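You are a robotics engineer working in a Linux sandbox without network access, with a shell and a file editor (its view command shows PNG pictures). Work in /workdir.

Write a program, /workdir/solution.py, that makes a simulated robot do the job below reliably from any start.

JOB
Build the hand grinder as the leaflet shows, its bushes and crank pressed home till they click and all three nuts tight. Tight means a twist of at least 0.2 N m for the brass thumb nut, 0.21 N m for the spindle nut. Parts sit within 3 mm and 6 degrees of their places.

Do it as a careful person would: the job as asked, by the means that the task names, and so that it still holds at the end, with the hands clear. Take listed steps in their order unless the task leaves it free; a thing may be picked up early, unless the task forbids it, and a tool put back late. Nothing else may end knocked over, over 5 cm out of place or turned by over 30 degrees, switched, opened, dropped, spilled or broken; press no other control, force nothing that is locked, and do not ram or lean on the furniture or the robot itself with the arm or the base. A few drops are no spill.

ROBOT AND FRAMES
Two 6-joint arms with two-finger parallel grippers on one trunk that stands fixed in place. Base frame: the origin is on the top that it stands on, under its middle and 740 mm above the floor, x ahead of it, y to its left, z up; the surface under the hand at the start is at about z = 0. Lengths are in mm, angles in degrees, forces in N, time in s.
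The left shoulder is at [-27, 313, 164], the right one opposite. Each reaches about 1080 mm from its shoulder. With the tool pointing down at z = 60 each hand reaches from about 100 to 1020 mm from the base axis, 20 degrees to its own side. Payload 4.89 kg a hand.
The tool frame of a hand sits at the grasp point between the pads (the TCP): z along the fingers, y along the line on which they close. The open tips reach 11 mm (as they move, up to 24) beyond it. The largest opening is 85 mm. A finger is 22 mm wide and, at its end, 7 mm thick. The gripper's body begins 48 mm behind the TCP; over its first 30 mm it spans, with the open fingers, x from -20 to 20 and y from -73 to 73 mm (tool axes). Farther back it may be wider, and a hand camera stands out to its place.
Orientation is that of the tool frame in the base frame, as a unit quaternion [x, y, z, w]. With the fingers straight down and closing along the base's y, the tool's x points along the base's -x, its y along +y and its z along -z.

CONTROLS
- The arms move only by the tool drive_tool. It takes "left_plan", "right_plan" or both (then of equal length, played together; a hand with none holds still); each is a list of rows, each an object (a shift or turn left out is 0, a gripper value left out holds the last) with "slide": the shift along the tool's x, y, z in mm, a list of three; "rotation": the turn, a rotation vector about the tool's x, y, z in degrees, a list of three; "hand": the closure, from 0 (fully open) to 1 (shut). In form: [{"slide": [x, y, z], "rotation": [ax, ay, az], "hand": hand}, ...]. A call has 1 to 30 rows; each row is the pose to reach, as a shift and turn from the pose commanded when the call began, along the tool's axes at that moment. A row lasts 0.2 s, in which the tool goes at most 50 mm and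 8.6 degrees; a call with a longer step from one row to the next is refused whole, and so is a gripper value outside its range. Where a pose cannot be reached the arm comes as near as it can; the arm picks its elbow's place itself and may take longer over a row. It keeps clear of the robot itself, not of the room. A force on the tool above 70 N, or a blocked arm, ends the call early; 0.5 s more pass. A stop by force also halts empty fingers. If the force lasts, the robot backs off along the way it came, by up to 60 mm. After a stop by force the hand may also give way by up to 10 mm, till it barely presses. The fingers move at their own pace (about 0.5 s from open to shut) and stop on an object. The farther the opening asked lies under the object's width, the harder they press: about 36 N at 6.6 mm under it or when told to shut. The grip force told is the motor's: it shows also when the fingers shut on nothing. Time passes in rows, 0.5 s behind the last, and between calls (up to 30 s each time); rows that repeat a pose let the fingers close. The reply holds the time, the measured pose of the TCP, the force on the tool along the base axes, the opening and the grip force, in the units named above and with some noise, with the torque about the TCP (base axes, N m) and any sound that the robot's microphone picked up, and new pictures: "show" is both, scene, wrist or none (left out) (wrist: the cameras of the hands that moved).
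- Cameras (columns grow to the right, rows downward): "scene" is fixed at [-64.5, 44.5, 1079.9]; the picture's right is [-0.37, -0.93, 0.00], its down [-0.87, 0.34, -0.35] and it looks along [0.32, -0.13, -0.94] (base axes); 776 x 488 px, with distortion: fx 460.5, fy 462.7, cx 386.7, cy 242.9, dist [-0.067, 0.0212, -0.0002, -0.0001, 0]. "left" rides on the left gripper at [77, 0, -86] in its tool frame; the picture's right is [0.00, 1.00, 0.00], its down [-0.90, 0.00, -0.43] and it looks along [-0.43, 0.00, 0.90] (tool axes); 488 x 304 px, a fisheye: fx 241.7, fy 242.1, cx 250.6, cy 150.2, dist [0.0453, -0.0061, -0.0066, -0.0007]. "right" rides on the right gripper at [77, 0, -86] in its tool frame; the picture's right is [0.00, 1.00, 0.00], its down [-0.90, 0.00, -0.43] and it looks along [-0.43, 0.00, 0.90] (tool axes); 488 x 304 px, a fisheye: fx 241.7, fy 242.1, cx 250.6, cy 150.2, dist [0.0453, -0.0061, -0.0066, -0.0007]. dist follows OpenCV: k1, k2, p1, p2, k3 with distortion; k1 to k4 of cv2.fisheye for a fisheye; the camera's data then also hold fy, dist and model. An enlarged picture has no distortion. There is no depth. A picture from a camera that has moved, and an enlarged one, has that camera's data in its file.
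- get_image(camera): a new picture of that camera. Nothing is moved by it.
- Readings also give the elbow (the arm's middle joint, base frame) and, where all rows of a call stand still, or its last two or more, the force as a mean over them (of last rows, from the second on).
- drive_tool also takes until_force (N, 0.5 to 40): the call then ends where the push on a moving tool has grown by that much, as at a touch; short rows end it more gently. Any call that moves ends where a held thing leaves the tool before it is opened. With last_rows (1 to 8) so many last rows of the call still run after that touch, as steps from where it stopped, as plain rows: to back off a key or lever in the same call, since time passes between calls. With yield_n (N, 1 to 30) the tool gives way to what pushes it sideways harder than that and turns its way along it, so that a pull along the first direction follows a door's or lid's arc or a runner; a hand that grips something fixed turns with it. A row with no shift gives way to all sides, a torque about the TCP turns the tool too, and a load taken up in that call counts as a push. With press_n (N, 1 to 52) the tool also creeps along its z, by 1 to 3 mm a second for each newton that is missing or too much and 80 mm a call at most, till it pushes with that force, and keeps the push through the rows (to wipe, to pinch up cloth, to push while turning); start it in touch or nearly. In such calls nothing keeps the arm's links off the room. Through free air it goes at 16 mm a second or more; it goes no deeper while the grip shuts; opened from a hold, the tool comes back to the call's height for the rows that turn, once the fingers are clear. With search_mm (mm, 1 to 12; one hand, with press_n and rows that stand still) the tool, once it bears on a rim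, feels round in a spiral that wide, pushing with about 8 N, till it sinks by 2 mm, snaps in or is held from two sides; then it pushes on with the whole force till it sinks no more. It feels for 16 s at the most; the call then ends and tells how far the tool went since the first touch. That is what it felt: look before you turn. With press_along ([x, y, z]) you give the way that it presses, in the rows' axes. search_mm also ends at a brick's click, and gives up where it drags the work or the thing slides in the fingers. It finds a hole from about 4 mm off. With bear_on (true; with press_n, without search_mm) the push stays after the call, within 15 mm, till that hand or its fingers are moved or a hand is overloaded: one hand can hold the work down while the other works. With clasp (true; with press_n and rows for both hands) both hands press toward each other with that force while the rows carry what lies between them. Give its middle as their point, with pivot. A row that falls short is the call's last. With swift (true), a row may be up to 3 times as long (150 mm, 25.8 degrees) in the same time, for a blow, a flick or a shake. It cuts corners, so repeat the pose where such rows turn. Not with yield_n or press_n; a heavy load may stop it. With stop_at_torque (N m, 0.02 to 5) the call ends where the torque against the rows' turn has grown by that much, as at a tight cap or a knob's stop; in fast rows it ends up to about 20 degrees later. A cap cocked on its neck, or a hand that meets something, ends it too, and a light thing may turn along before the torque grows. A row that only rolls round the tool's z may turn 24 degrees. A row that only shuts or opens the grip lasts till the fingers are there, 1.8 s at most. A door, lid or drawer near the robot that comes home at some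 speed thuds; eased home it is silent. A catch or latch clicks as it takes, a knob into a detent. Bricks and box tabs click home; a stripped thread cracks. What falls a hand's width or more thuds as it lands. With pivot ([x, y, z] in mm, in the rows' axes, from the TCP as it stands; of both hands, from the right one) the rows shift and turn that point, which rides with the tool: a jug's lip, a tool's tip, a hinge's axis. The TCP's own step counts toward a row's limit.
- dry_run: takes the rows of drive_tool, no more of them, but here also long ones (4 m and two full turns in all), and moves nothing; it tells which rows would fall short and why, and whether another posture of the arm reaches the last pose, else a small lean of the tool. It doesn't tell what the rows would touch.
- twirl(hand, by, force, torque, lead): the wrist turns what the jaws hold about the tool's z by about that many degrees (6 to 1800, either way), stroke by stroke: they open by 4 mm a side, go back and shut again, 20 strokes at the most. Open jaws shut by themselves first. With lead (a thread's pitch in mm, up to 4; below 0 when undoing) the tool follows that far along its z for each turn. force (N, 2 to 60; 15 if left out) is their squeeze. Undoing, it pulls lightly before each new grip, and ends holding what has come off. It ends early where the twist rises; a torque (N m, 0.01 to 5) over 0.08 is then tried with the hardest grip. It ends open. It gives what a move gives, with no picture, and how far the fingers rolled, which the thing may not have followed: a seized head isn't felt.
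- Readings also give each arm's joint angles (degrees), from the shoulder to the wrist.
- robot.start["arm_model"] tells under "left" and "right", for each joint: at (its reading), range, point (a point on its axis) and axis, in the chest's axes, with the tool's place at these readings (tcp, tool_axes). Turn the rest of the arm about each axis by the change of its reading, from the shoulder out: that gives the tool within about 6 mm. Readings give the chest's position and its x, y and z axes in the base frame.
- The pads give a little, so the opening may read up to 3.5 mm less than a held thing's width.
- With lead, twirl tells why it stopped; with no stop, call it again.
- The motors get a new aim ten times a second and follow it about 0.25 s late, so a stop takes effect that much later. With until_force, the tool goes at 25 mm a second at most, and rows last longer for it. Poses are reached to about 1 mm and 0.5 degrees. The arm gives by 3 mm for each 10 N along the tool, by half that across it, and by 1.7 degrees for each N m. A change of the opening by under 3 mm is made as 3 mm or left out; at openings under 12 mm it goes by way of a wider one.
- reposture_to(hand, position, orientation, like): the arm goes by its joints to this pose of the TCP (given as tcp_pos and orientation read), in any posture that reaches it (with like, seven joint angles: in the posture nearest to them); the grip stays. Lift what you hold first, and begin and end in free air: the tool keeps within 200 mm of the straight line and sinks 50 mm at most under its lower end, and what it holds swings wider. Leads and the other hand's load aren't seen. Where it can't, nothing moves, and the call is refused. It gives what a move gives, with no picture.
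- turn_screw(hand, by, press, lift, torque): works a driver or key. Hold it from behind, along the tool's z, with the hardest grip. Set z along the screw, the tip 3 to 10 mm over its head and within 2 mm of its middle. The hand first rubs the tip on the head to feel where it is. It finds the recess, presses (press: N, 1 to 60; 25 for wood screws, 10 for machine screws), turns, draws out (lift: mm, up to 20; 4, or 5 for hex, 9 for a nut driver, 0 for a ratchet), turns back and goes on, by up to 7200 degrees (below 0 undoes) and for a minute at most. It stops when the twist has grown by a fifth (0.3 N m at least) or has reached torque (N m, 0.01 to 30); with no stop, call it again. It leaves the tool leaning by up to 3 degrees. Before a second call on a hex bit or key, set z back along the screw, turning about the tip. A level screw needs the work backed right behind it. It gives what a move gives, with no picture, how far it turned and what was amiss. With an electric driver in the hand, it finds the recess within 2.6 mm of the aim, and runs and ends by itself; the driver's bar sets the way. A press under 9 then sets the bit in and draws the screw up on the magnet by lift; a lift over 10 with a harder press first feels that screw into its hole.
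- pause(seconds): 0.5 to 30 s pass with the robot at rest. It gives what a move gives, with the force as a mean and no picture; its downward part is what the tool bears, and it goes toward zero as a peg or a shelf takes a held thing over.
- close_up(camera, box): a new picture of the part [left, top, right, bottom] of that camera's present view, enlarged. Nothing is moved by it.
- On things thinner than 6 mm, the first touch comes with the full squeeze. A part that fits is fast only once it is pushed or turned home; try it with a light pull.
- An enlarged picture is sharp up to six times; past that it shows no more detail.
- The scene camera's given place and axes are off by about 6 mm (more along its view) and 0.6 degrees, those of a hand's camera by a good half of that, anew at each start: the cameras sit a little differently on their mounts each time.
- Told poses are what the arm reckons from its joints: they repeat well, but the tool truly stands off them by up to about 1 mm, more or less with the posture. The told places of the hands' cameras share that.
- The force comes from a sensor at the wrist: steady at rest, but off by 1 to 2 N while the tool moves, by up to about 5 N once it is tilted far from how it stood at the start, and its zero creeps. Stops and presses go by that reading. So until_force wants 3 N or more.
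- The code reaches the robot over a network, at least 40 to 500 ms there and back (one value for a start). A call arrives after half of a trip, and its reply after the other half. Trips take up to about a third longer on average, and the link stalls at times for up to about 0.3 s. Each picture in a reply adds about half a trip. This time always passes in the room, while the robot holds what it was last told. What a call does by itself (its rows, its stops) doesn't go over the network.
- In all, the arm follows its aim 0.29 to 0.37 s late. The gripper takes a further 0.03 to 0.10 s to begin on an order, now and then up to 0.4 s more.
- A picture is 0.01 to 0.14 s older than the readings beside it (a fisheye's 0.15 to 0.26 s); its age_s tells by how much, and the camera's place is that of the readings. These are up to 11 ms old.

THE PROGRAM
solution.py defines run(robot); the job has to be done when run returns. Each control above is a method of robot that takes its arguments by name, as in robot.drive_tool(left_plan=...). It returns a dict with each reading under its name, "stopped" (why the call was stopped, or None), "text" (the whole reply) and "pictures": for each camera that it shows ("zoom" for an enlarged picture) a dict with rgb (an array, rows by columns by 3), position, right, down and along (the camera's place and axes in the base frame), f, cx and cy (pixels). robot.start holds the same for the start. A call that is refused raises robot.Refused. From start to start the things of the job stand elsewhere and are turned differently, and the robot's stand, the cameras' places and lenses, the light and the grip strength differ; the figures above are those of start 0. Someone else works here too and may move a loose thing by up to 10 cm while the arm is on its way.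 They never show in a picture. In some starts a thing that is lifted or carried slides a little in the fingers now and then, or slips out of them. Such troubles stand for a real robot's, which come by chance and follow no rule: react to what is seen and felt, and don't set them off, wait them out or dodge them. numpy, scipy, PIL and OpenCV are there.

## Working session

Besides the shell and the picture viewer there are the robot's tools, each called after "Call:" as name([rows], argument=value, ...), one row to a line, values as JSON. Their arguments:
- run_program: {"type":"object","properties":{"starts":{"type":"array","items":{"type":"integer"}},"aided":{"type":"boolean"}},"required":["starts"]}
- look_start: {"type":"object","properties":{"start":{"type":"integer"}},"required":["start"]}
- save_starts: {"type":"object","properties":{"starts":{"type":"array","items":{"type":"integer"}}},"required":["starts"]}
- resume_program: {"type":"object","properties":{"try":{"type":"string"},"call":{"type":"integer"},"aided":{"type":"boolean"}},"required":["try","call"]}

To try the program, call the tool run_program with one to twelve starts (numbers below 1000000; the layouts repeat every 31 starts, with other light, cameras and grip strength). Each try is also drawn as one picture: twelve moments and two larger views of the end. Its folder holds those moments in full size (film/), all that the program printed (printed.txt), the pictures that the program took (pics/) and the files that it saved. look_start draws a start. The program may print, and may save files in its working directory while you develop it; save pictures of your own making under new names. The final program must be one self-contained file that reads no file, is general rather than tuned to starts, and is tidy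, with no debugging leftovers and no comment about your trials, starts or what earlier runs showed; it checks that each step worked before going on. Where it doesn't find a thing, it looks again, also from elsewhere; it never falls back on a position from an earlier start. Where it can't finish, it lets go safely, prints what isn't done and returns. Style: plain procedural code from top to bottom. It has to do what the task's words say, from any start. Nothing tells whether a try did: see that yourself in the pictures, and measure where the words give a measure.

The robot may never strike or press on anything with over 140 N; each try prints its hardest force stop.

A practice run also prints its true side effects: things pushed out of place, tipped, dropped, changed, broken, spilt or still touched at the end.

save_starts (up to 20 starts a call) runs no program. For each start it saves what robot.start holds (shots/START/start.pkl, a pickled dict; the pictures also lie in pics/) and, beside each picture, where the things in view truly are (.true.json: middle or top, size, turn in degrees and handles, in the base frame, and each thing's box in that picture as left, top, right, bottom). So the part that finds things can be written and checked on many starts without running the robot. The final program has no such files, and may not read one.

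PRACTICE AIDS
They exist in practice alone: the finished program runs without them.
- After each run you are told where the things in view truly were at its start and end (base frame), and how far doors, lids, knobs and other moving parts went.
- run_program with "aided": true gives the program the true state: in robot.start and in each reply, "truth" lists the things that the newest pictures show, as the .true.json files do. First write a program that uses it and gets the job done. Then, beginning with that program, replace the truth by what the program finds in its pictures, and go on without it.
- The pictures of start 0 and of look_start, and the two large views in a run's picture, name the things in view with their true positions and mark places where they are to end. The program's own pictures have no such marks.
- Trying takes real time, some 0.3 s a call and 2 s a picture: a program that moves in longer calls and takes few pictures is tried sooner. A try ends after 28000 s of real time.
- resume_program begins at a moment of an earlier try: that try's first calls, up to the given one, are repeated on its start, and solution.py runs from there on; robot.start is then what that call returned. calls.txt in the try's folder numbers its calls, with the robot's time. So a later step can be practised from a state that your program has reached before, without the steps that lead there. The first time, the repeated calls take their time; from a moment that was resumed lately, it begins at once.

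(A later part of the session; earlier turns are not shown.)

```bash
cd /workdir; cat src/52_find.py
```

```text
# ------------------------------------------------------------------ telling things by colour and outline
# Hues are log ratios of red to green and of green to blue, taken against those of the bench.

HUES = {"wood": (0, 0), "brown": (0.17, 0.03), "grey": (-0.13, -0.21), "green": (-0.55, 0.02), "orange": (0.27, 0.33),
        "yellow": (0.03, 0.55), "pink": (0.2, -0.24), "red": (0.7, -0.1), "blue": (-0.5, -0.6)}
LABELS = ["hidden", "shade", *HUES, "dark", "pale"]
PASSES_FOR = {
    "grey": {"grey": 1, "dark": 1, "pale": 1, "shade": 0}, "dark": {"dark": 1, "grey": 0.7, "shade": 0.2},
    "pale": {"pale": 1, "grey": 0.9}, "green": {"green": 1, "dark": 0}, "orange": {"orange": 1, "brown": 0.1, "red": 0.3, "yellow": 0.1},
    "yellow": {"yellow": 1, "orange": 0.2, "wood": -0.6}, "pink": {"pink": 1, "red": 0.3, "pale": 0.3, "brown": 0},
    "red": {"red": 1, "orange": 0.3, "pink": 0.3, "brown": 0}, "wood": {"wood": 0.4, "brown": 0.5, "orange": 0.4},
}
WORTH = {colour: np.float32([{"hidden": 0, "wood": -1, "brown": -1, **passes}.get(label, -0.4) for label in LABELS])
         for colour, passes in PASSES_FOR.items()}
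MAIN_COLOUR = {"bed": "green", "bridge": "green", "stone": "pink", "crank": "red", "drive gear": "yellow",
               "thumb nut": "yellow", "bush": "orange"}
# The ways a part can rest: its tilt, and its turn about its own axis before that.
RESTS = {
    "bed": [(0, 0)], "bush": [(0, 0), (76, 0), (180, 0)], "pinion": [(0, 0), (98, 0)],
    "double gear": [(0, 0), (32, 0), (90, 0), (125, 0)], "drive gear": [(0, 0), (47, 0), (90, 0), (120, 0)],
    "pillar": [(0, 0), (90, 0)], "bridge": [(0, 0), (90, 90)], "flange": [(0, 0), (90, 0)],
    "thumb nut": [(0, 0), (90, 0), (180, 0)], "stone": [(0, 0), (90, 0)], "spindle nut": [(0, 0), (90, 0), (180, 0)],
    "tool rest": [(0, 0), (80, 0), (84, 90), (180, 0)],
    "crank": [(0, 0), (23, 0), (90, 87), (90, -87), (141, 180)],
}
ROUND = ("bush", "pinion", "double gear", "drive gear", "pillar", "flange", "thumb nut", "stone", "spindle nut")
RACK_TOP = 22.0


@lru_cache(maxsize=None)
def corners(half_x, half_y, corner, low, high):
    angles = (np.arange(16) + 0.5) * np.pi / 8
    out = np.c_[np.cos(angles), np.sin(angles)]
    ring = np.sign(out) * (half_x - corner, half_y - corner) + 1.01 * corner * out
    return np.vstack([at_height(ring, low), at_height(ring, high)])


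def patches(view, shape, pose):
    """The colour and the outline in the picture of each prism of a shape, the farthest first."""
    local = inverse(view["pose"]) @ pose
    height = inverse(local)[2, 3]
    found = []
    for prism in sorted(solids(shape), key=lambda prism: -abs(prism["low"] + prism["high"] - 2 * height)):
        points = apply(local, corners(*prism["half"], prism["corner"], prism["low"], prism["high"]) + (*prism["at"], 0))
        if points[:, 2].max() > 5:
            pixels = points[:, :2] / np.maximum(points[:, 2:], 5) * view["f"] + view["centre"]
            found.append((prism["colour"], cv2.convexHull(pixels.astype(np.float32))[:, 0]))
    return found


def fill(image, polygon, value, rim=0):
    polygon = np.rint(polygon * 8).astype(np.int32)
    cv2.fillConvexPoly(image, polygon, value, cv2.LINE_8, 3)
    if rim:
        cv2.polylines(image, [polygon], True, value, 2 * rim, cv2.LINE_8, 3)
    return image


def own_body(view):
    """Where the robot itself is in a view."""
    mask = np.zeros(view["rgb"].shape[:2], np.uint8)
    for shape, pose in view["blockers"]:
        for _, polygon in patches(view, shape, pose):
            fill(mask, polygon, 1, int(view["f"] / 40))
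    for *middle, radius in view["balls"]:
        if apply(inverse(view["pose"]), middle)[2] > radius + 15:
            rim = middle + (radius + 15) * BALL
            fill(mask, cv2.convexHull(project(view, rim).astype(np.float32))[:, 0], 1)
    return mask > 0


BALL = np.array([(x, y, z) for x in (-1, 0, 1) for y in (-1, 0, 1) for z in (-1, 0, 1) if x or y or z], float)
BALL /= np.linalg.norm(BALL, axis=1)[:, None]


def read_colours(view):
    """Gives each pixel of a view a label, and tells how much redder than the bench it is."""
    light = np.log(view["smooth"] + 6)
    tone = np.dstack([-np.diff(light, axis=2), light.mean(2)])
    robot, small = own_body(view), tone[2::4, 2::4]
    rows, columns = np.mgrid[2:tone.shape[0]:4, 2:tone.shape[1]:4]
    ahead = on_level(view, np.c_[columns.ravel(), rows.ravel()], 0)[:, 0].reshape(rows.shape)
    bench = (ahead > -60) & (ahead < 680) & (small[..., 2] > 3.8) & ~robot[2::4, 2::4]
    woods = ARMS[view["hand"]]["woods"]
    woods += [np.median(small[bench], axis=0)] if bench.sum() > 500 else []
    wood = usual = np.float32(np.median(woods or [(0.16, 0.25, 4.9)], axis=0))
    for blur in (0, 0, 0, 18, 14):
        like = bench[..., None] * np.exp(-((small - wood)[..., :2] ** 2).sum(2, keepdims=True) / 0.07 ** 2)
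        wood = whole = ((small * like).sum((0, 1)) + 20 * usual) / (like.sum() + 20)
        if blur:
            wood = ((cv2.GaussianBlur(small * like, (0, 0), blur) + 0.02 * whole)
                    / (cv2.GaussianBlur(like, (0, 0), blur)[..., None] + 0.02))
    view["redness"] = (tone - whole) @ np.float32([1, 0.4, 0])
    tone -= cv2.resize(wood, tone.shape[1::-1])
    hues = np.float32(list(HUES.values()))
    label = (2 + (tone[..., :2] @ hues.T - (hues ** 2).sum(1) / 2).argmax(2)).astype(np.uint8)
    grey, plain, light = label == LABELS.index("grey"), label <= LABELS.index("brown"), tone[..., 2]
    label[plain & (light < -0.7)] = LABELS.index("shade")
    label[grey & (light < -0.45) | plain & (light < -1.1)] = LABELS.index("dark")
    label[grey & (light > 0.15) | plain & (light > 0.45)] = LABELS.index("pale")
    label[(tone[..., 0] < -0.11) & (tone[..., 1] > 0) & (light > 0.08) & plain] = LABELS.index("yellow")
    view["label"] = label * ~robot
    return view


def explain(views, things):
    """Strikes from the views' labels what these things account for."""
    for view in views:
        for thing in things:
            far = size(bulk(thing)[0] - view["pose"][:3, 3])
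            for colour, polygon in patches(view, thing["shape"], thing["pose"]):
                if (polygon.max(0) > 0).all() and (polygon.min(0) < view["left"].shape[::-1]).all():
                    mask = fill(np.zeros_like(view["left"]), polygon, 1, int(view["slack"] * view["f"] / far) + 2) > 0
                    if colour in WORTH:
                        mask &= WORTH[colour][view["left"]] >= 0
                    view["left"][mask] = 0


def unexplained(views, things):
    """Starts each view's labels afresh, without those of these things."""
    for view in views:
        view["left"] = view["label"].copy()
    explain(views, things)


def likeness(view, shape, pose, shifts, cell):
    """For each shift of a shape, the area that the view bears out less what it denies; and the shape's area there."""
    middle = apply(pose, [*shape[0]["at"], shape[0]["high"]])
    depth = apply(inverse(view["pose"]), middle)[2]
    pixels = project(view, middle + np.vstack([np.zeros(3), np.eye(3)]))
    if depth < 40 or np.abs(pixels[0] - np.array(view["left"].shape[::-1]) / 2).max() > 0.6 * max(view["left"].shape):
        return np.zeros(len(shifts)), 1.0
    parts = patches(view, shape, pose)
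    spread = np.vstack([polygon for _, polygon in parts])
    cell *= max(1, np.ptp(spread, axis=0).max() * depth / view["f"] / 110)
    scale = depth / view["f"] / cell
    moves = shifts @ (pixels[1:] - pixels[0]) * scale
    slack = round(view["slack"] / cell)
    margin, low = int(np.abs(moves).max()) + slack + 2, np.floor(spread.min(0) * scale) - 4
    extent = (np.ceil(spread.max(0) * scale) + 5 - low).astype(int)
    colours = list(dict.fromkeys(colour for colour, _ in parts))
    drawn = np.zeros(extent[::-1], np.uint8)
    for colour, polygon in parts:
        middle = polygon.mean(0)
        inward = 0.5 / np.maximum(np.hypot(*(polygon - middle).T)[:, None], 1e-6)
        fill(drawn, polygon * scale - (polygon - middle) * inward - low, 1 + colours.index(colour))
    rim = (cv2.dilate(drawn, np.ones((7, 7))) > 0) & (cv2.dilate(drawn, np.ones((3, 3))) == 0)
    label = cv2.warpAffine(view["left"], np.c_[np.eye(2) * scale, margin - low], tuple(extent + 2 * margin),
                           flags=cv2.INTER_NEAREST)
    worth = [WORTH[colour] for colour in colours]
    layers = zip(worth + [-np.float32(np.max(worth, axis=0) > 0.6)], [drawn == 1 + k for k in range(len(worth))] + [rim])
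    scores = sum(cv2.matchTemplate(values[label], np.float32(mask), cv2.TM_CCORR) for values, mask in layers)
    scores = 0.85 * cv2.dilate(scores, np.ones((2 * slack + 1,) * 2)) + 0.15 * scores
    return sample(scores, (moves + margin)[None])[0] * cell ** 2, np.count_nonzero(drawn) * cell ** 2


@lru_cache(maxsize=None)
def shift_grid(reach, heights, step):
    steps = np.arange(-int(reach / step), int(reach / step) + 1) * step
    return np.array([(x, y, z) for z in heights for x in steps for y in steps if np.hypot(x, y) <= reach])


def compare(views, name, pose, reach, heights=(0,), cell=1.2):
    """A guess at a part, shifted to where it agrees best with the views, and how sure the best two views make it."""
    shifts = shift_grid(round(reach), heights, cell)
    scores, areas = zip(*[likeness(view, SHAPES[name], pose, shifts, cell) for view in views])
    best = sum(scores).argmax()
    shares = sorted(score[best] / area for score, area in zip(scores, areas) if score.any())
    return {"name": name, "pose": frame(shifts[best]) @ pose, "score": sum(scores)[best],
            "sure": np.mean(shares[-2:] or 0) + min(shares + [0]) / 2}


def turned_to_fit(views, guess, axes, angles, heights=(0,)):
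    """Turns a guess about its middle for as long as it gets better."""
    guess = compare(views, guess["name"], guess["pose"], 4, heights)
    for angle in angles:
        middle = apply(guess["pose"], part_skin(guess["name"]).mean(0))
        for axis in axes:
            turns = [frame(middle, side * angle * np.array(axis)) @ frame(-middle) for side in (-1, 1)]
            guess = max([guess] + [compare(views, guess["name"], turn @ guess["pose"], 4, heights) for turn in turns],
                        key=lambda guess: guess["score"])
    return guess


def resting(name, tilt, spin):
    """The pose of a part that rests on the bench in this way, with its middle over the origin."""
    pose = frame(turn=(0, tilt, 0)) @ frame(turn=(0, 0, spin))
    points = apply(pose, part_skin(name))
    return frame(-np.r_[points[:, :2].mean(0), points[:, 2].min()]) @ pose


@lru_cache(maxsize=None)
def resting_poses(name):
    """All the poses in which a part may rest over the origin, and the height of its middle in each."""
    poses = []
    for tilt, spin in RESTS[name]:
        for yaw in range(0, 360, 360 if name in ROUND and tilt % 180 == 0 else 20):
            poses.append(frame(turn=(0, 0, yaw)) @ resting(name, tilt, spin))
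    return [(pose, apply(pose, part_skin(name))[:, 2].mean()) for pose in poses]


@lru_cache(maxsize=None)
def blob_areas(name):
    """The least and the greatest area that a part's blob may have."""
    areas = [cv2.contourArea(cv2.convexHull(np.float32(part_skin(name)[:, axes]))) for axes in ([0, 1], [0, 2], [1, 2])]
    return 0.3 * min(areas), 1.7 * max(areas)


def blobs(views, colour):
    """The patches of a colour in the views, as area, view and middle, the largest first."""
    found = []
    for view in views:
        mask = cv2.morphologyEx(np.uint8(WORTH[colour][view["left"]] > 0.6), cv2.MORPH_CLOSE, np.ones((5, 5)))
        _, _, stats, middles = cv2.connectedComponentsWithStats(mask)
        pixel = apply(inverse(view["pose"]), on_level(view, middles, 20))[:, 2] / view["f"]
        found += [(area, view, middle) for area, middle in list(zip(stats[:, 4] * pixel ** 2, middles))[1:] if area > 100]
    return sorted(found, key=lambda blob: -blob[0])


def levels(spot):
    """The heights at which a part may rest at a spot."""
    tops = [max(prism["high"] for prism in thing["shape"]) for thing in named("rack") + named("bed")
            if flat_distance(thing["shape"][0], apply(inverse(thing["pose"]), spot)[:2]) < 20]
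    return tuple(range(0, int(min(max(tops + [0]), 30)) + 1, 2))


def underside(name, pose):
    return apply(pose, part_skin(name))[:, 2].min()


def grounded(name, pose):
    return raised(pose, -underside(name, pose))


def merit(guess):
    """A guess's score, with a preference for upright parts."""
    return guess["score"] - 0.08 * abs(guess["score"]) * (guess["pose"][2, 2] < 0.99)


def recognise(views, area, view, middle, names):
    """The part, and its pose, that best accounts for a blob."""
    heights = levels(on_level(view, middle, 20)[0])
    guesses = [compare([view], name, frame(on_level(view, middle, height + heights[-1] / 2)[0] * (1, 1, 0)) @ pose,
                       area ** 0.5 / 4 + 3 + heights[-1] / 4 + 35 * (name == "bed"), heights[::5], 2.4)
               for name in names for pose, height in resting_poses(name)]
    guesses.sort(key=lambda guess: -guess["score"])
    if guesses[0]["sure"] < 0.25:
        return guesses[0]
    upright = [[guess for guess in guesses if guess["name"] == name and guess["pose"][2, 2] > 0.99][:2] for name in names]
    guesses = [compare(views, guess["name"], grounded(guess["name"], guess["pose"]), 14 + heights[-1] / 2, heights, 1.8)
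               for guess in sum(upright, guesses[:8])]
    guesses.sort(key=merit, reverse=True)
    return max((turned_to_fit(views, guess, [UP], (10, 5, 2)) for guess in guesses[:3 if guesses[0]["sure"] > 0.2 else 1]),
               key=merit)


def find_parts(views, names, within):
    """The parts of these names that the views' labels still show, at places for which within is true."""
    found = []
    for colour in dict.fromkeys([*MAIN_COLOUR.values(), "grey"]):
        kinds = [name for name in names if MAIN_COLOUR.get(name, "grey") == colour]
        for area, view, middle in blobs(views, colour) if kinds else ():
            fitting = [name for name in kinds if blob_areas(name)[0] < area < blob_areas(name)[1]]
            around = cv2.getRectSubPix(WORTH[colour][view["left"]], (9 + int(area ** 0.5 / 2),) * 2, tuple(middle))
            if fitting and (around > 0.6).sum() > 12 and within(on_level(view, middle, 20)[0]):
                guess = recognise(views, area, view, middle, fitting)
                thing = {**new_thing(guess["name"], guess["pose"]), "sure": guess["sure"]}
                if guess["sure"] > 0.4 and within(bulk(thing)[0]):
                    found.append(thing)
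                    explain(views, [thing])
    return found
```

```bash
cd /workdir; cat src/10_shapes.py src/20_arm.py
```

```text
"""Builds the hand grinder of the leaflet with two arms and their hand cameras.

Lengths are in mm, angles in degrees, poses are 4 x 4 matrices in the base frame.
"""
import re
from functools import lru_cache
from itertools import islice, product

import cv2
import numpy as np
from scipy.ndimage import maximum_filter1d
from scipy.optimize import least_squares
from scipy.signal import find_peaks
from scipy.spatial.distance import cdist
from scipy.spatial.transform import Rotation

# ------------------------------------------------------------------ poses


def frame(position=(0, 0, 0), turn=(0, 0, 0)):
    """The pose with this position and rotation vector."""
    pose = np.eye(4)
    pose[:3, :3] = Rotation.from_rotvec(np.array(turn, float), degrees=True).as_matrix()
    pose[:3, 3] = position
    return pose


def apply(pose, points):
    return np.asarray(points) @ pose[:3, :3].T + pose[:3, 3]


def inverse(pose):
    back = np.eye(4)
    back[:3, :3] = pose[:3, :3].T
    back[:3, 3] = -pose[:3, 3] @ pose[:3, :3]
    return back


def turn_of(pose):
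    return Rotation.from_matrix(pose[:3, :3]).as_rotvec(degrees=True)


def size(vector):
    return float(np.linalg.norm(vector))


def wrap(angle, period=360.0):
    return (angle + period / 2) % period - period / 2


def heading(vector):
    return float(np.degrees(np.arctan2(vector[1], vector[0])))


def raised(pose, height):
    return frame((0, 0, height)) @ pose


# ------------------------------------------------------------------ shapes
# A shape is a list of upright prisms; those of colour "bore" are holes.


def bar(half_x, half_y, low, high, colour, x=0.0, y=0.0, corner=0.0, teeth=0, phase=0.0):
    return {"at": np.array([x, y]), "half": np.array([half_x, half_y]), "corner": corner,
            "low": low, "high": high, "colour": colour, "teeth": teeth, "phase": phase}


def rod(radius, low, high, colour, x=0.0, y=0.0):
    return bar(radius, radius, low, high, colour, x, y, radius)


def wheel(teeth, low, high, colour, phase=0.0):
    """A gear wheel of module 2, whose pitch radius equals its number of teeth."""
    return bar(teeth, teeth, low, high, colour, 0.0, 0.0, teeth, teeth, phase)


SHAPES = {
    "bed": [bar(109.8, 50.8, 0, 14, "green", y=-9, corner=12), bar(35.3, 9.1, 13.9, 14, "pale", -40, -47),
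            bar(11, 8.5, 14, 61.5, "green", 46, -44), bar(7.4, 5, 14, 60.7, "bore", 46, -44)]
    + [rod(13.9, 14, 29, "green", x) for x in (-46, 0, 46)]
    + [rod(8.1, 14, 28.5, "bore", x) for x in (-46, 0, 46)]
    + [rod(4, 14, 95.5, "grey", x) for x in (-92, 92)],
    "bush": [rod(7.6, 0, 14.4, "orange"), rod(11.3, 14.4, 22, "orange"), rod(5.25, 0, 21.3, "bore")],
    "pinion": [rod(4.9, 0, 17, "grey"), wheel(14, 17, 29.5, "grey"), rod(9.9, 29.5, 49.6, "grey"),
               rod(7, 49.6, 62, "grey"), rod(3.9, 62, 110, "grey"), rod(3.2, 110, 111, "grey")],
    "double gear": [rod(4.9, 0, 17, "grey"), wheel(32, 17, 28, "grey"), wheel(14, 28, 42, "grey"),
                    rod(9.9, 42, 49.6, "grey"), rod(7, 49.6, 66.5, "grey"), rod(5.4, 66.5, 68, "grey")],
    "drive gear": [rod(4.9, 0, 17, "grey"), rod(9.9, 17, 31, "grey"), wheel(32, 31, 41, "yellow"),
                   rod(9.9, 41, 49.6, "grey"), rod(7, 49.6, 77, "grey"), rod(5, 77, 91, "grey"),
                   rod(3.8, 91, 92, "grey")],
    "pillar": [rod(8.95, 0, 56, "dark"), rod(4.4, 0, 55.2, "bore")],
    "bridge": [bar(107, 16, 0, 9.8, "green")] + [rod(7.5, 0, 9.8, "bore", x) for x in (-46, 0, 46)]
    + [rod(4.6, 0, 9.8, "bore", x) for x in (-92, 92)],
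    "flange": [rod(16.95, 0.5, 7.1, "pale"), rod(16, 0, 8, "pale"), rod(4.4, 0, 7.4, "bore")],
    "thumb nut": [rod(7.9, 0, 3, "yellow"), rod(13.2, 3, 14, "yellow"), rod(4.4, 0.6, 13.3, "bore")],
    "stone": [rod(28, 0.5, 15.6, "pink"), rod(19, 0, 16.1, "pale"), rod(4.4, 0, 15.3, "bore")],
    "tool rest": [bar(6.9, 4.4, 0, 75.2, "dark"), bar(19.8, 11.8, 75.2, 83.8, "dark")],
    "crank": [rod(11, 0, 20.8, "red"), bar(18, 6.8, 14.7, 20.5, "red", 27.7), rod(7, 20.5, 56, "wood", 40),
              rod(9, 32, 50, "wood", 40)],
    "spindle nut": [rod(9, 0, 3.2, "dark"), rod(15.2, 3.2, 15, "dark"), rod(4.4, 0.6, 14.3, "bore")],
}
TOOTH = np.array([(-2.3, 1.85), (-1.2, 1.58), (-0.1, 1.35), (0.8, 0.9)])  # radial place, half width
TOOTH_TIP, TOOTH_ROOT = 1.7, -2.9


def solids(shape):
    return [prism for prism in shape if prism["colour"] != "bore"]


def flat_distance(prism, xy):
    """Signed distance of points from a prism's cross-section."""
    q = np.abs(xy - prism["at"]) - prism["half"] + prism["corner"]
    outside = np.hypot(np.maximum(q[..., 0], 0), np.maximum(q[..., 1], 0))
    return outside + np.minimum(np.maximum(q[..., 0], q[..., 1]), 0) - prism["corner"]


def distance(shape, points):
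    """Signed distance of points (in the shape's frame) from the shape."""
    nearest = np.full(len(points), np.inf)
    for prism in solids(shape):
        across = flat_distance(prism, points[:, :2]) - (TOOTH_TIP if prism["teeth"] else 0)
        along = np.maximum(prism["low"] - points[:, 2], points[:, 2] - prism["high"])
        outside = np.hypot(np.maximum(across, 0), np.maximum(along, 0))
        nearest = np.minimum(nearest, outside + np.minimum(np.maximum(across, along), 0))
    return nearest


def outline(prism, step):
    """Points round a prism's cross-section, about a step apart, and their tangents."""
    points, tangents = [np.zeros((0, 2))], [np.zeros((0, 2))]
    core = prism["half"] - prism["corner"]
    if prism["corner"]:
        count = 4 * int(np.clip(prism["corner"] * 1.57 / step, 3, 20))
        angle = (np.arange(count) + 0.5) * 2 * np.pi / count
        out = np.c_[np.cos(angle), np.sin(angle)]
        points.append(np.sign(out) * core + prism["corner"] * out)
        tangents.append(np.c_[-out[:, 1], out[:, 0]])
    for k in (0, 1):
        if core[k] > 0:
            count = int(np.clip(2 * core[k] / step, 2, 40))
            for side in (-1, 1):
                line = np.full((count, 2), side * prism["half"][1 - k], float)
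                line[:, k] = ((np.arange(count) + 0.5) / count * 2 - 1) * core[k]
                points.append(line)
                tangents.append(np.tile(np.eye(2)[k], (count, 1)))
    return np.vstack(points) + prism["at"], np.vstack(tangents)


def tooth_outline(prism):
    """Points on the flanks, tips and roots of a wheel's teeth, and their tangents."""
    teeth = prism["teeth"]
    flank = teeth + TOOTH[:, 0] + 1j * TOOTH[:, 1]
    slope = np.gradient(flank) / np.abs(np.gradient(flank))
    gap = np.exp(1j * np.pi / teeth)
    points = np.r_[flank[:3], flank[:3].conj(), teeth + TOOTH_TIP, (teeth + TOOTH_ROOT) * gap]
    tangents = np.r_[slope[:3], slope[:3].conj(), 1j, 1j * gap]
    turns = np.exp(1j * (np.radians(prism["phase"]) + np.arange(teeth) * 2 * np.pi / teeth))[:, None]
    points, tangents = (turns * points).ravel(), (turns * tangents).ravel()
    return np.c_[points.real, points.imag] + prism["at"], np.c_[tangents.real, tangents.imag]


def at_height(xy, z):
    return np.c_[xy, np.full(len(xy), float(z))]


def skin(shape, step):
    """Points all over a shape's surface."""
    points = []
    for prism in solids(shape):
        ring = outline(prism, step)[0]
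        for z in np.linspace(prism["low"], prism["high"], 2 + int((prism["high"] - prism["low"]) / step)):
            points.append(at_height(ring, z))
        for share in np.arange(0.1, 0.9, step / prism["half"].min()):
            inner = prism["at"] + (ring[::2] - prism["at"]) * share
            points += [at_height(inner, prism["low"]), at_height(inner, prism["high"])]
    return np.vstack(points)


def hidden(shape, points, eye):
    """Which points (in the shape's frame) the shape hides from the eye."""
    rays = eye - points
    rays[np.abs(rays) < 1e-9] = 1e-9
    covered = np.zeros(len(points), bool)
    for prism in solids(shape):
        a = (np.r_[prism["at"] - prism["half"], prism["low"] + 0.1] - points) / rays
        b = (np.r_[prism["at"] + prism["half"], prism["high"] - 0.1] - points) / rays
        enter = np.maximum(np.minimum(a, b).max(1), 0)
        leave = np.minimum(np.maximum(a, b).min(1), 1)
        near = np.flatnonzero((leave > enter) & ~covered)
        if len(near):
            steps = enter[near, None] + (leave - enter)[near, None] * np.linspace(0, 1, 7)
            inside = flat_distance(prism, points[near, None, :2] + steps[..., None] * rays[near, None, :2])
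            covered[near] = inside.min(1) < -0.2
    return covered


# ------------------------------------------------------------------ the hand and the arm

CAMERA_MOUNT = np.array([[0, -0.9026, -0.4305, 77], [1, 0, 0, 0], [0, -0.4305, 0.9026, -86], [0, 0, 0, 1.0]])
WRIST_SHAPE = [rod(38.5, -200, -98, "grey"), bar(13, 18, -124, -82, "grey", -43),
               bar(19, 15, -118, -83, "grey", 81), bar(15, 8, -128, -104, "grey", 52)]


def tip_reach(gap):
    """How far the finger tips stand beyond the tool point at this opening."""
    return np.sqrt(57.5 ** 2 - (gap / 2 - 5.7) ** 2) - 33.0


def hand_shape(gap):
    """The palm, fingers and links of a hand, in the tool frame."""
    tip, inner = tip_reach(gap), gap / 2
    shape = [bar(19, 20, -62, -48, "grey"), bar(19, 42, -100, -62, "grey")]
    for side in (-1, 1):
        shape += [bar(11, 3.5, tip - 37.5, tip, "grey", y=side * (inner + 3.5)),
                  bar(8, 3, tip - 40, tip - 6, "grey", y=side * (inner + 9.5)),
                  bar(14, 9.5, tip - 44, tip - 37.5, "grey", y=side * (inner + 10.5))]
        for k in range(5):
            inside = inner + 1 + (6 - inner) * k / 4.5
            outside = inner + 33 + (38 - inner) * min(k / 3.5, 1) * (inner < 38)
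            low, high = np.array([k + 1, k]) / 5 * (-50 - tip) + tip - 44
            shape.append(bar(15.5 if k == 0 else 19.5, (outside - inside) / 2, low, high, "grey",
                             y=side * (outside + inside) / 2))
    return shape


SIDE = {"left": 1, "right": -1}
OTHER = {"left": "right", "right": "left"}
UP = np.array([0.0, 0.0, 1.0])
SHOULDER, UPPER_ARM, FOREARM, WRIST_ASIDE, WRIST_AHEAD, TOOL_LENGTH = 164.0, 425.0, 392.0, 134.0, 100.0, 242.0
HOUSING, HOUSING_ASIDE = 90.0, 140.0  # a ball round the shoulder's housing, which swings low over the bench


def foot(hand):
    return np.array([60.0, 420.0 * SIDE[hand], 0.0])


def pointing_down(position, yaw, pitch=0.0):
    """A tool pose whose camera looks toward yaw; a pitch of 25.5 makes it look straight down."""
    return frame(position, (0, 0, yaw)) @ frame(turn=(0, 180 + pitch, 0))


def arm_axes(hand, swing):
    c, s = np.cos(np.radians(swing)), np.sin(np.radians(swing))
    return np.array([c, s, 0.0]), SIDE[hand] * np.array([s, -c, 0.0])


def posture(hand, tool):
    """The arm's swing, its wrist's reach and height, and the wrist's nod, lean and roll."""
    along = tool[:3, 2]
    wrist = tool[:3, 3] - TOOL_LENGTH * along - foot(hand)
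    reach = np.sqrt(max(wrist[0] ** 2 + wrist[1] ** 2 - WRIST_ASIDE ** 2, 1.0))
    swing = wrap(heading(wrist) + SIDE[hand] * heading((reach, WRIST_ASIDE)))
    ahead, aside = arm_axes(hand, swing)
    nod = np.arctan2(-along @ ahead, -along[2])
    back = np.sin(nod) * UP - np.cos(nod) * ahead
    roll = heading((tool[:3, 0] @ back, -SIDE[hand] * np.cross(back, tool[:3, 0]) @ along))
    return np.array([swing, reach, wrist[2], np.degrees(nod), np.degrees(np.arcsin(along @ aside)), roll])


def tool_of(hand, stance):
    """The tool pose of a posture."""
    ahead, aside = arm_axes(hand, stance[0])
    nod, lean, roll = np.radians(stance[3:])
    back = np.sin(nod) * UP - np.cos(nod) * ahead
    along = -np.cos(lean) * (np.sin(nod) * ahead + np.cos(nod) * UP) + np.sin(lean) * aside
    across = np.cos(roll) * back - SIDE[hand] * np.sin(roll) * np.cross(along, back)
    tool = np.eye(4)
    tool[:3, :3] = np.c_[across, np.cross(along, across), along]
    tool[:3, 3] = foot(hand) + stance[1] * ahead + WRIST_ASIDE * aside + stance[2] * UP + TOOL_LENGTH * along
    return tool


def joints(stance):
    """The angles of shoulder, elbow and first wrist joint in a posture, and the arm's stretch."""
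    nod = np.radians(stance[3])
    out, up = stance[1] - WRIST_AHEAD * np.cos(nod), stance[2] - SHOULDER + WRIST_AHEAD * np.sin(nod)
    bend = np.arccos(np.clip((out ** 2 + up ** 2 - UPPER_ARM ** 2 - FOREARM ** 2) / (2 * UPPER_ARM * FOREARM), -1, 1))
    lift = np.arctan2(out, up) - np.arctan2(FOREARM * np.sin(bend), UPPER_ARM + FOREARM * np.cos(bend))
    return np.degrees(lift), np.degrees(bend), np.degrees(lift + bend - nod), np.hypot(out, up)


def links(hand, stance):
    """The arm as a chain of balls: rows of x, y, z, radius."""
    ahead, aside = arm_axes(hand, stance[0])
    lift, bend = np.radians(joints(stance)[:2])
    shoulder = foot(hand) + SHOULDER * UP
    elbow = shoulder + UPPER_ARM * (np.sin(lift) * ahead + np.cos(lift) * UP)
    fore = elbow + FOREARM * (np.sin(lift + bend) * ahead + np.cos(lift + bend) * UP)
    tool = tool_of(hand, stance)
    wrist = tool[:3, 3] - TOOL_LENGTH * tool[:3, 2]
    pieces = [(foot(hand), shoulder, 62, 4), (shoulder, shoulder + 165 * aside, 60, 6),
              (shoulder + 138 * aside, elbow + 138 * aside, 56, 9), (elbow + 165 * aside, elbow, 60, 4),
              (elbow, fore, 44, 10), (fore - 20 * aside, fore + WRIST_ASIDE * aside, 42, 5),
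              (fore + WRIST_ASIDE * aside, wrist, 42, 3), (wrist - 25 * tool[:3, 2], wrist + 60 * tool[:3, 2], 42, 3)]
    return np.vstack([np.c_[np.linspace(a, b, count), np.full(count, radius)] for a, b, radius, count in pieces])
```

```bash
cd /workdir; cat src/40_move.py
```

```text
# ------------------------------------------------------------------ keeping clear
# A thing is a dict with a name, a shape and a pose. A load is a thing and its pose in the tool frame.

ARMS = {}
THINGS = []
MAST = {"name": "mast", "pose": np.eye(4),
        "shape": [rod(46, 0, 60, "grey", -5), bar(100, 28, 60, 120, "grey", -50), bar(70, 34, 120, 900, "grey", -85)]}
FEET = {"name": "feet", "pose": np.eye(4), "shape": [rod(76, 0, 110, "grey", *foot(hand)[:2]) for hand in SIDE]}
AMPLE = 30.0


class Trouble(Exception):
    """A step can't be done."""


class Slipped(Exception):
    """A part has left the fingers."""


@lru_cache(maxsize=None)
def hand_skin(gap):
    return np.vstack([skin(hand_shape(gap)[2:], 5), skin(hand_shape(gap)[:2] + WRIST_SHAPE, 11)])


@lru_cache(maxsize=None)
def part_skin(name):
    return skin(SHAPES[name], 5)


def bulk(thing):
    """The middle and the radius of a ball round a thing."""
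    if "ball" not in thing:
        low = np.min([np.r_[p["at"] - p["half"], p["low"]] for p in thing["shape"]], axis=0)
        high = np.max([np.r_[p["at"] + p["half"], p["high"]] for p in thing["shape"]], axis=0)
        thing["ball"] = (low + high) / 2, size(high - low) / 2
    return apply(thing["pose"], thing["ball"][0]), thing["ball"][1]


def room_at(points, radii, things):
    """The least distance between balls and things, up to AMPLE."""
    least, radii = AMPLE, np.broadcast_to(radii, len(points))
    low, high = points.min(0) - radii.max() - AMPLE, points.max(0) + radii.max() + AMPLE
    for thing in things:
        middle, radius = bulk(thing)
        if size(np.clip(middle, low, high) - middle) < radius:
            near = ((points - middle) ** 2).sum(1) < (radius + radii + least) ** 2
            if near.any():
                local = apply(inverse(thing["pose"]), points[near])
                least = min(least, (distance(thing["shape"], local) - radii[near]).min())
    return least


def named(name):
    return [thing for thing in THINGS if thing["name"] == name]


def standing(*but):
    """The things that no hand holds, without these."""
    left_out = list(but) + [arm["load"][0] for arm in ARMS.values() if arm["load"]]
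    return [thing for thing in THINGS if not any(thing is other for other in left_out)]


def hand_points(tool, gap, load=None):
    points = hand_skin(round(gap))
    return apply(tool, np.vstack([points, apply(load[1], part_skin(load[0]["name"]))]) if load else points)


def lowest(tool, gap, load=None):
    return hand_points(tool, gap, load)[:, 2].min()


def arm_balls(hand, tool):
    """An arm with its hand as balls."""
    round_hand = np.c_[apply(tool, [(0, 0, -10), (0, 0, -90), (60, 0, -100), (0, 0, -150)]), [60, 75, 45, 45]]
    return np.vstack([links(hand, posture(hand, tool)), round_hand])


def swings_freely(hand, swing):
    """Whether the shoulder's housing passes all things as the arm swings there, or at least comes no nearer."""
    angles = np.radians(np.linspace(posture(hand, ARMS[hand]["aim"])[0], swing, 40) - 90 * SIDE[hand])
    middles = foot(hand) + at_height(HOUSING_ASIDE * np.c_[np.cos(angles), np.sin(angles)], SHOULDER)
    least = room_at(middles, HOUSING, standing())
    return least > 0 or least > room_at(middles[:1], HOUSING, standing()) - 1


def arm_room(hand, tool, other=None):
    """How far an arm keeps from its limits, itself, the other arm and the things; below 0 it can't go there."""
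    stance = posture(hand, tool)
    lift, bend, tip, stretch = joints(stance)
    spare = min(160 - abs(stance[0]), 90 + lift, 105 - lift, 157.5 - bend, tip + 60, 265 - tip,
                65 - abs(stance[4]), 168 - abs(stance[5]))
    least = min(stance[1] - 110, 2 * (808 - stretch), 3 * spare)
    if least < 0:
        return least
    if not swings_freely(hand, stance[0]):
        return -np.inf
    balls, points = links(hand, stance), apply(tool, hand_skin(60)[::12])
    mine = np.vstack([balls, np.c_[points, np.zeros(len(points))]])
    others = arm_balls(OTHER[hand], ARMS[OTHER[hand]]["aim"] if other is None else other)
    return min(least, (cdist(points, balls[:23, :3]) - balls[:23, 3]).min() - 12,
               (cdist(mine[:, :3], others[:, :3]) - others[:, 3] - mine[:, 3:]).min() - 20,
               room_at(mine[4:, :3], mine[4:, 3], [MAST, *named("wall")]), (balls[10:, 2] - balls[10:, 3]).min() - 15,
               room_at(balls[4:, :3], balls[4:, 3], standing()) - 3)


# ------------------------------------------------------------------ moving
# An arm's "aim" is the pose last commanded and its "tool" the pose last measured.


def take_readings(reply):
    for hand, arm in ARMS.items():
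        if hand + "_tcp_pos" in reply:
            turn = Rotation.from_quat(reply[hand + "_orientation"]).as_rotvec(degrees=True)
            arm.update(tool=frame(reply[hand + "_tcp_pos"], turn), gap=reply[hand + "_finger_gap"],
                       grip=reply[hand + "_grip_force"], twist=reply[hand + "_ft_torque"][2])
            if arm["load"]:
                arm["load"][0]["pose"] = arm["tool"] @ arm["load"][1]
    return reply


def rows_to(hand, poses):
    """The rows that lead through these poses; their turns run on past half a circle."""
    rows, last = [], np.zeros(3)
    for step in inverse(ARMS[hand]["aim"]) @ np.array(poses):
        turn = turn_of(step)
        last = min((turn, turn * (1 - 360 / max(size(turn), 1e-6))), key=lambda either: size(either - last))
        rows.append({"slide": step[:3, 3].tolist(), "rotation": last.tolist()})
    return rows


def drive(robot, hand, rows, **options):
    """Plays rows and keeps track of the aim, which is drawn toward the measured pose."""
    arm = ARMS[hand]
    reply = take_readings(robot.drive_tool(**{hand + "_plan": rows}, **options))
    slide = rows[-1].get("slide", (0, 0, 0))
    aim = arm["aim"] @ frame(slide, rows[-1].get("rotation", (0, 0, 0)))
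    shift, turn = arm["tool"][:3, 3] - aim[:3, 3], turn_of(arm["tool"] @ inverse(aim))
    trust = 0.2 if size(slide[:2]) > 10 else 0.0
    arm["aim"] = frame(turn=turn * np.where(np.abs(turn) > 0.6, 1, trust)) @ aim
    arm["aim"][:3, 3] = aim[:3, 3] + shift * np.where(np.abs(shift) > 1.1, 1, trust)
    if arm["load"] and arm["gap"] < 3:
        raise Slipped
    return reply


def apart(a, b):
    """The distance and the angle between two poses."""
    cosine = (np.trace(a[:3, :3].T @ b[:3, :3]) - 1) / 2
    return size(b[:3, 3] - a[:3, 3]), float(np.degrees(np.arccos(np.clip(cosine, -1, 1))))


def line(start, goal, step=40.0):
    """Poses on the straight way to a goal."""
    far, angle = apart(start, goal)
    count = max(1, int(np.ceil(max(far / step, angle / 7.5))))
    move = inverse(start) @ goal
    return [start @ frame(move[:3, 3] * k / count, turn_of(move) * k / count) for k in range(1, count + 1)]


def sweep(hand, start, goal, step):
    """Poses on the way that changes the arm's posture evenly."""
    first, last = posture(hand, start), posture(hand, goal)
    shares = np.linspace(0, 1, 13)
    poses = [tool_of(hand, first + (last - first) * share) for share in shares]
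    rows = np.cumsum([0] + [max(np.divide(apart(a, b), (step, 7.3))) + 1e-6 for a, b in zip(poses, poses[1:])])
    shares = np.interp(np.linspace(0, rows[-1], int(rows[-1]) + 2)[1:], rows, shares)
    return [tool_of(hand, first + (last - first) * share) for share in shares]


def route(hand, start, goal, gap, load=None):
    """A clear way to the goal, or None. A load is kept low, an empty hand above all that the bench may hold."""
    things, step = standing(*named("wall")) + [MAST, FEET], 26 if load else 44
    limit = min(arm_room(hand, start), max(arm_room(hand, goal), -10), 0) - 1
    sagging = load and (load[0], inverse(start) @ raised(start, -8) @ load[1])

    def clear(tool, margin, *loads):
        return (all(room_at(hand_points(tool, gap, held), 0, things) >= margin for held in loads)
                and arm_room(hand, tool) >= limit)

    def lifted(poses):
        lows = np.array([lowest(tool, gap, load) for tool in poses])
        gone = np.cumsum([0] + [size(b[:2, 3] - a[:2, 3]) for a, b in zip(poses, poses[1:])])
        ramp = np.minimum(lows[0] + 0.8 * gone, lows[-1] + 0.8 * (gone[-1] - gone))
        heights = np.full(len(lows), 22.0) if load else np.maximum(lows, np.minimum(ramp, 135))
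        heights[[0, -1]] = lows[[0, -1]]
        for k, tool in enumerate(poses):
            while not clear(raised(tool, heights[k] - lows[k]), 8, load, *[sagging] * bool(load)):
                heights[k] += 8 + heights[k] / 12
                if heights[k] > 520:
                    return None
        heights = maximum_filter1d(heights, 3)
        poses = [raised(tool, rise) for tool, rise in zip(poses, heights - lows)]
        for end, above in ((start, poses[0]), (goal, poses[-1])):
            margin = min(room_at(hand_points(end, gap), 0, things), 8) - 1.5
            if not all(clear(tool, margin, None) for tool in line(end, above, 12)):
                return None
        if min(arm_room(hand, tool) for tool in poses) >= limit:
            return (heights + 30).sum(), [start] + poses + [goal]

    ends, aside, ways = (posture(hand, start), posture(hand, goal)), np.cross(UP, goal[:3, 3] - start[:3, 3]), []
    halfway = tool_of(hand, sum(ends) / 2)
    bent = [[frame(bend * aside / max(size(aside), 200)) @ halfway] for bend in (0, 80, -80, 170, -170)]
    drawn_in = [[tool_of(hand, np.array([end[0], reach, 610, *end[3:5] * bool(load), end[5]])) for end in ends]
                for reach in (420, 280)]
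    for stops in bent + drawn_in:
        if ways and (not load or size(aside) < 120 or len(stops) > 1):
            break
        way = lifted([start] + [tool for a, b in zip([start] + stops, stops + [goal]) for tool in sweep(hand, a, b, step)])
        ways += [way] * bool(way)
    poses = min(ways, key=lambda way: way[0])[1] if ways else []
    return [tool for a, b in zip(poses, poses[1:]) if sum(apart(a, b)) > 0.01 for tool in line(a, b, step + 3)] or poses[-1:] or None


def reachable(robot, hand, poses):
    """Asks the robot whether the arm can follow these poses."""
    poses = poses[::-1][::1 + len(poses) // 30][::-1]
    try:
        return "fall short" not in robot.dry_run(**{hand + "_plan": rows_to(hand, poses)})["text"]
    except robot.Refused:
        return True


def follow(robot, hand, poses, **options):
    """Moves through the poses and comes to rest; gives the reason if the robot stopped short."""
    while poses:
        rows = rows_to(hand, poses[:22])
        poses = poses[22:]
        stopped = drive(robot, hand, rows + rows[-1:] * (not poses), **options)["stopped"]
        if stopped or poses and apart(ARMS[hand]["aim"], poses[0])[0] > 49.5:
            return stopped or "fell short"
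    return None


def go_straight(robot, hand, goal, step=40.0, **options):
    return follow(robot, hand, line(ARMS[hand]["aim"], goal, step), **options)


def travel(robot, hand, goal):
    """Goes to the goal by a clear way; tells whether the tool got there."""
    arm = ARMS[hand]
    poses = route(hand, arm["aim"], goal, arm["gap"], arm["load"])
    if poses is None or not reachable(robot, hand, poses) or follow(robot, hand, poses):
        return False
    if 1.2 < max(apart(arm["tool"], goal)) < 25:
        go_straight(robot, hand, goal)
    return max(apart(arm["tool"], goal)) < 3


def set_gap(robot, hand, gap, rows=2):
    return drive(robot, hand, [{"hand": float(np.clip(1 - gap / 85.4, 0, 1))}] * rows)


def parking(hand, spots):
    """Resting poses for an arm while the other works at these spots, the best first."""
    columns = np.vstack([np.linspace((*spot[:2], 100), (*spot[:2], 450), 5) for spot in spots])
    columns = np.vstack([columns, (columns + foot(OTHER[hand])) / 2 + (0, 0, 350)])
    tools = [tool_of(hand, np.array([SIDE[hand] * swing, reach, 610, 0, 0, 0]))
             for swing, reach in ((-35, 280), (-10, 280), (15, 280), (45, 360), (80, 420), (115, 420))]
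    if lowest(ARMS[hand]["aim"], 85) > 150:
        tools.append(ARMS[hand]["aim"])

    def merit(tool):
        balls = arm_balls(hand, tool)
        return min((cdist(columns, balls[:, :3]) - balls[:, 3]).min(), 190) - effort(hand, tool) / 2

    return sorted((tool for tool in tools if arm_room(hand, tool) > 0), key=merit, reverse=True) or [ARMS[hand]["aim"]]


def make_way(robot, hand, spots):
    """Gets the other arm out of the way of this hand's work at these spots."""
    other = OTHER[hand]
    for tool in parking(other, spots):
        if max(apart(tool, ARMS[other]["aim"])) < 5 or travel(robot, other, tool):
            return


# ------------------------------------------------------------------ looking


def body(hand, tool, other):
    """The robot as the balls that may block a hand's view."""
    mast = [(-5, 0, 20, 50)] + [(-60, 0, z, 70) for z in range(80, 700, 70)]
    return np.vstack([links(hand, posture(hand, tool))[:-6], arm_balls(OTHER[hand], other), mast])


def look(robot, hand, spot=None, radius=0.0):
    """An enlarged picture of a ball round a spot, or of all before the fingers."""
    arm = ARMS[hand]
    lens, pose = arm["lens"], arm["tool"] @ arm["mount"]
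    middle, half = np.array([lens["cx"], 152.0]), 152.0
    if spot is not None:
        ray = apply(inverse(pose), spot)
        off_axis = np.arctan2(size(ray[:2]), ray[2])
        middle = (lens["cx"], lens["cy"]) + lens["f"] * off_axis * ray[:2] / max(size(ray[:2]), 1e-6)
        half = np.clip(lens["f"] * np.arctan2(radius, size(ray)), 41, 152)
    middle = np.clip(middle, half, np.array(lens["rgb"].shape[1::-1]) - half)
    box = [int(round(edge)) for edge in (*(middle - half), *(middle + half))]
    picture = robot.close_up(camera=hand, box=box)["pictures"]["zoom"]
    return {"rgb": picture["rgb"], "smooth": cv2.GaussianBlur(picture["rgb"].astype(np.float32), (0, 0), 0.8),
            "pose": pose, "f": picture["f"], "centre": np.array([picture["cx"], picture["cy"]]), "faint": 0.035,
            "hand": hand, "tool": arm["tool"], "blockers": [(hand_shape(arm["gap"]), arm["tool"])],
            "balls": body(hand, arm["tool"], ARMS[OTHER[hand]]["tool"]), "slack": arm["slack"]}


def viewpoint(spot, far, yaw, slant, above=0.0):
    """The tool pose whose camera sees a spot from so far, slanted from the vertical, so many degrees above its axis."""
    tool = pointing_down((0, 0, 0), yaw, 25.5 + above - slant)
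    camera = tool @ CAMERA_MOUNT
    ray = camera[:3, :3] @ (0, -np.sin(np.radians(above)), np.cos(np.radians(above)))
    return frame(np.asarray(spot) - far * ray - camera[:3, 3]) @ tool


def effort(hand, tool):
    """About how many rows it takes the arm to get to a pose."""
    change = posture(hand, tool) - posture(hand, ARMS[hand]["aim"])
    return size(change / (5, 45, 45, 8, 8, 8))


def go_to_one(robot, hand, tools):
    """Goes to the first of these poses that has room and can be reached."""
    arm = ARMS[hand]
    clear = (tool for tool in tools if arm_room(hand, tool) > 8 and lowest(tool, arm["gap"], arm["load"]) > 15
             and room_at(hand_points(tool, arm["gap"], arm["load"]), 0, standing()) > 12)
    return any(travel(robot, hand, tool) for tool in islice(clear, 6))


def wake(robot):
    """Starts afresh from what the robot tells at the start."""
    THINGS.clear()
    for hand in SIDE:
        ARMS[hand] = {"mount": CAMERA_MOUNT, "lens": robot.start["pictures"][hand], "load": None, "slack": 4.0,
                      "woods": []}
    take_readings(robot.start)
    for arm in ARMS.values():
        arm["aim"] = arm["tool"]
```

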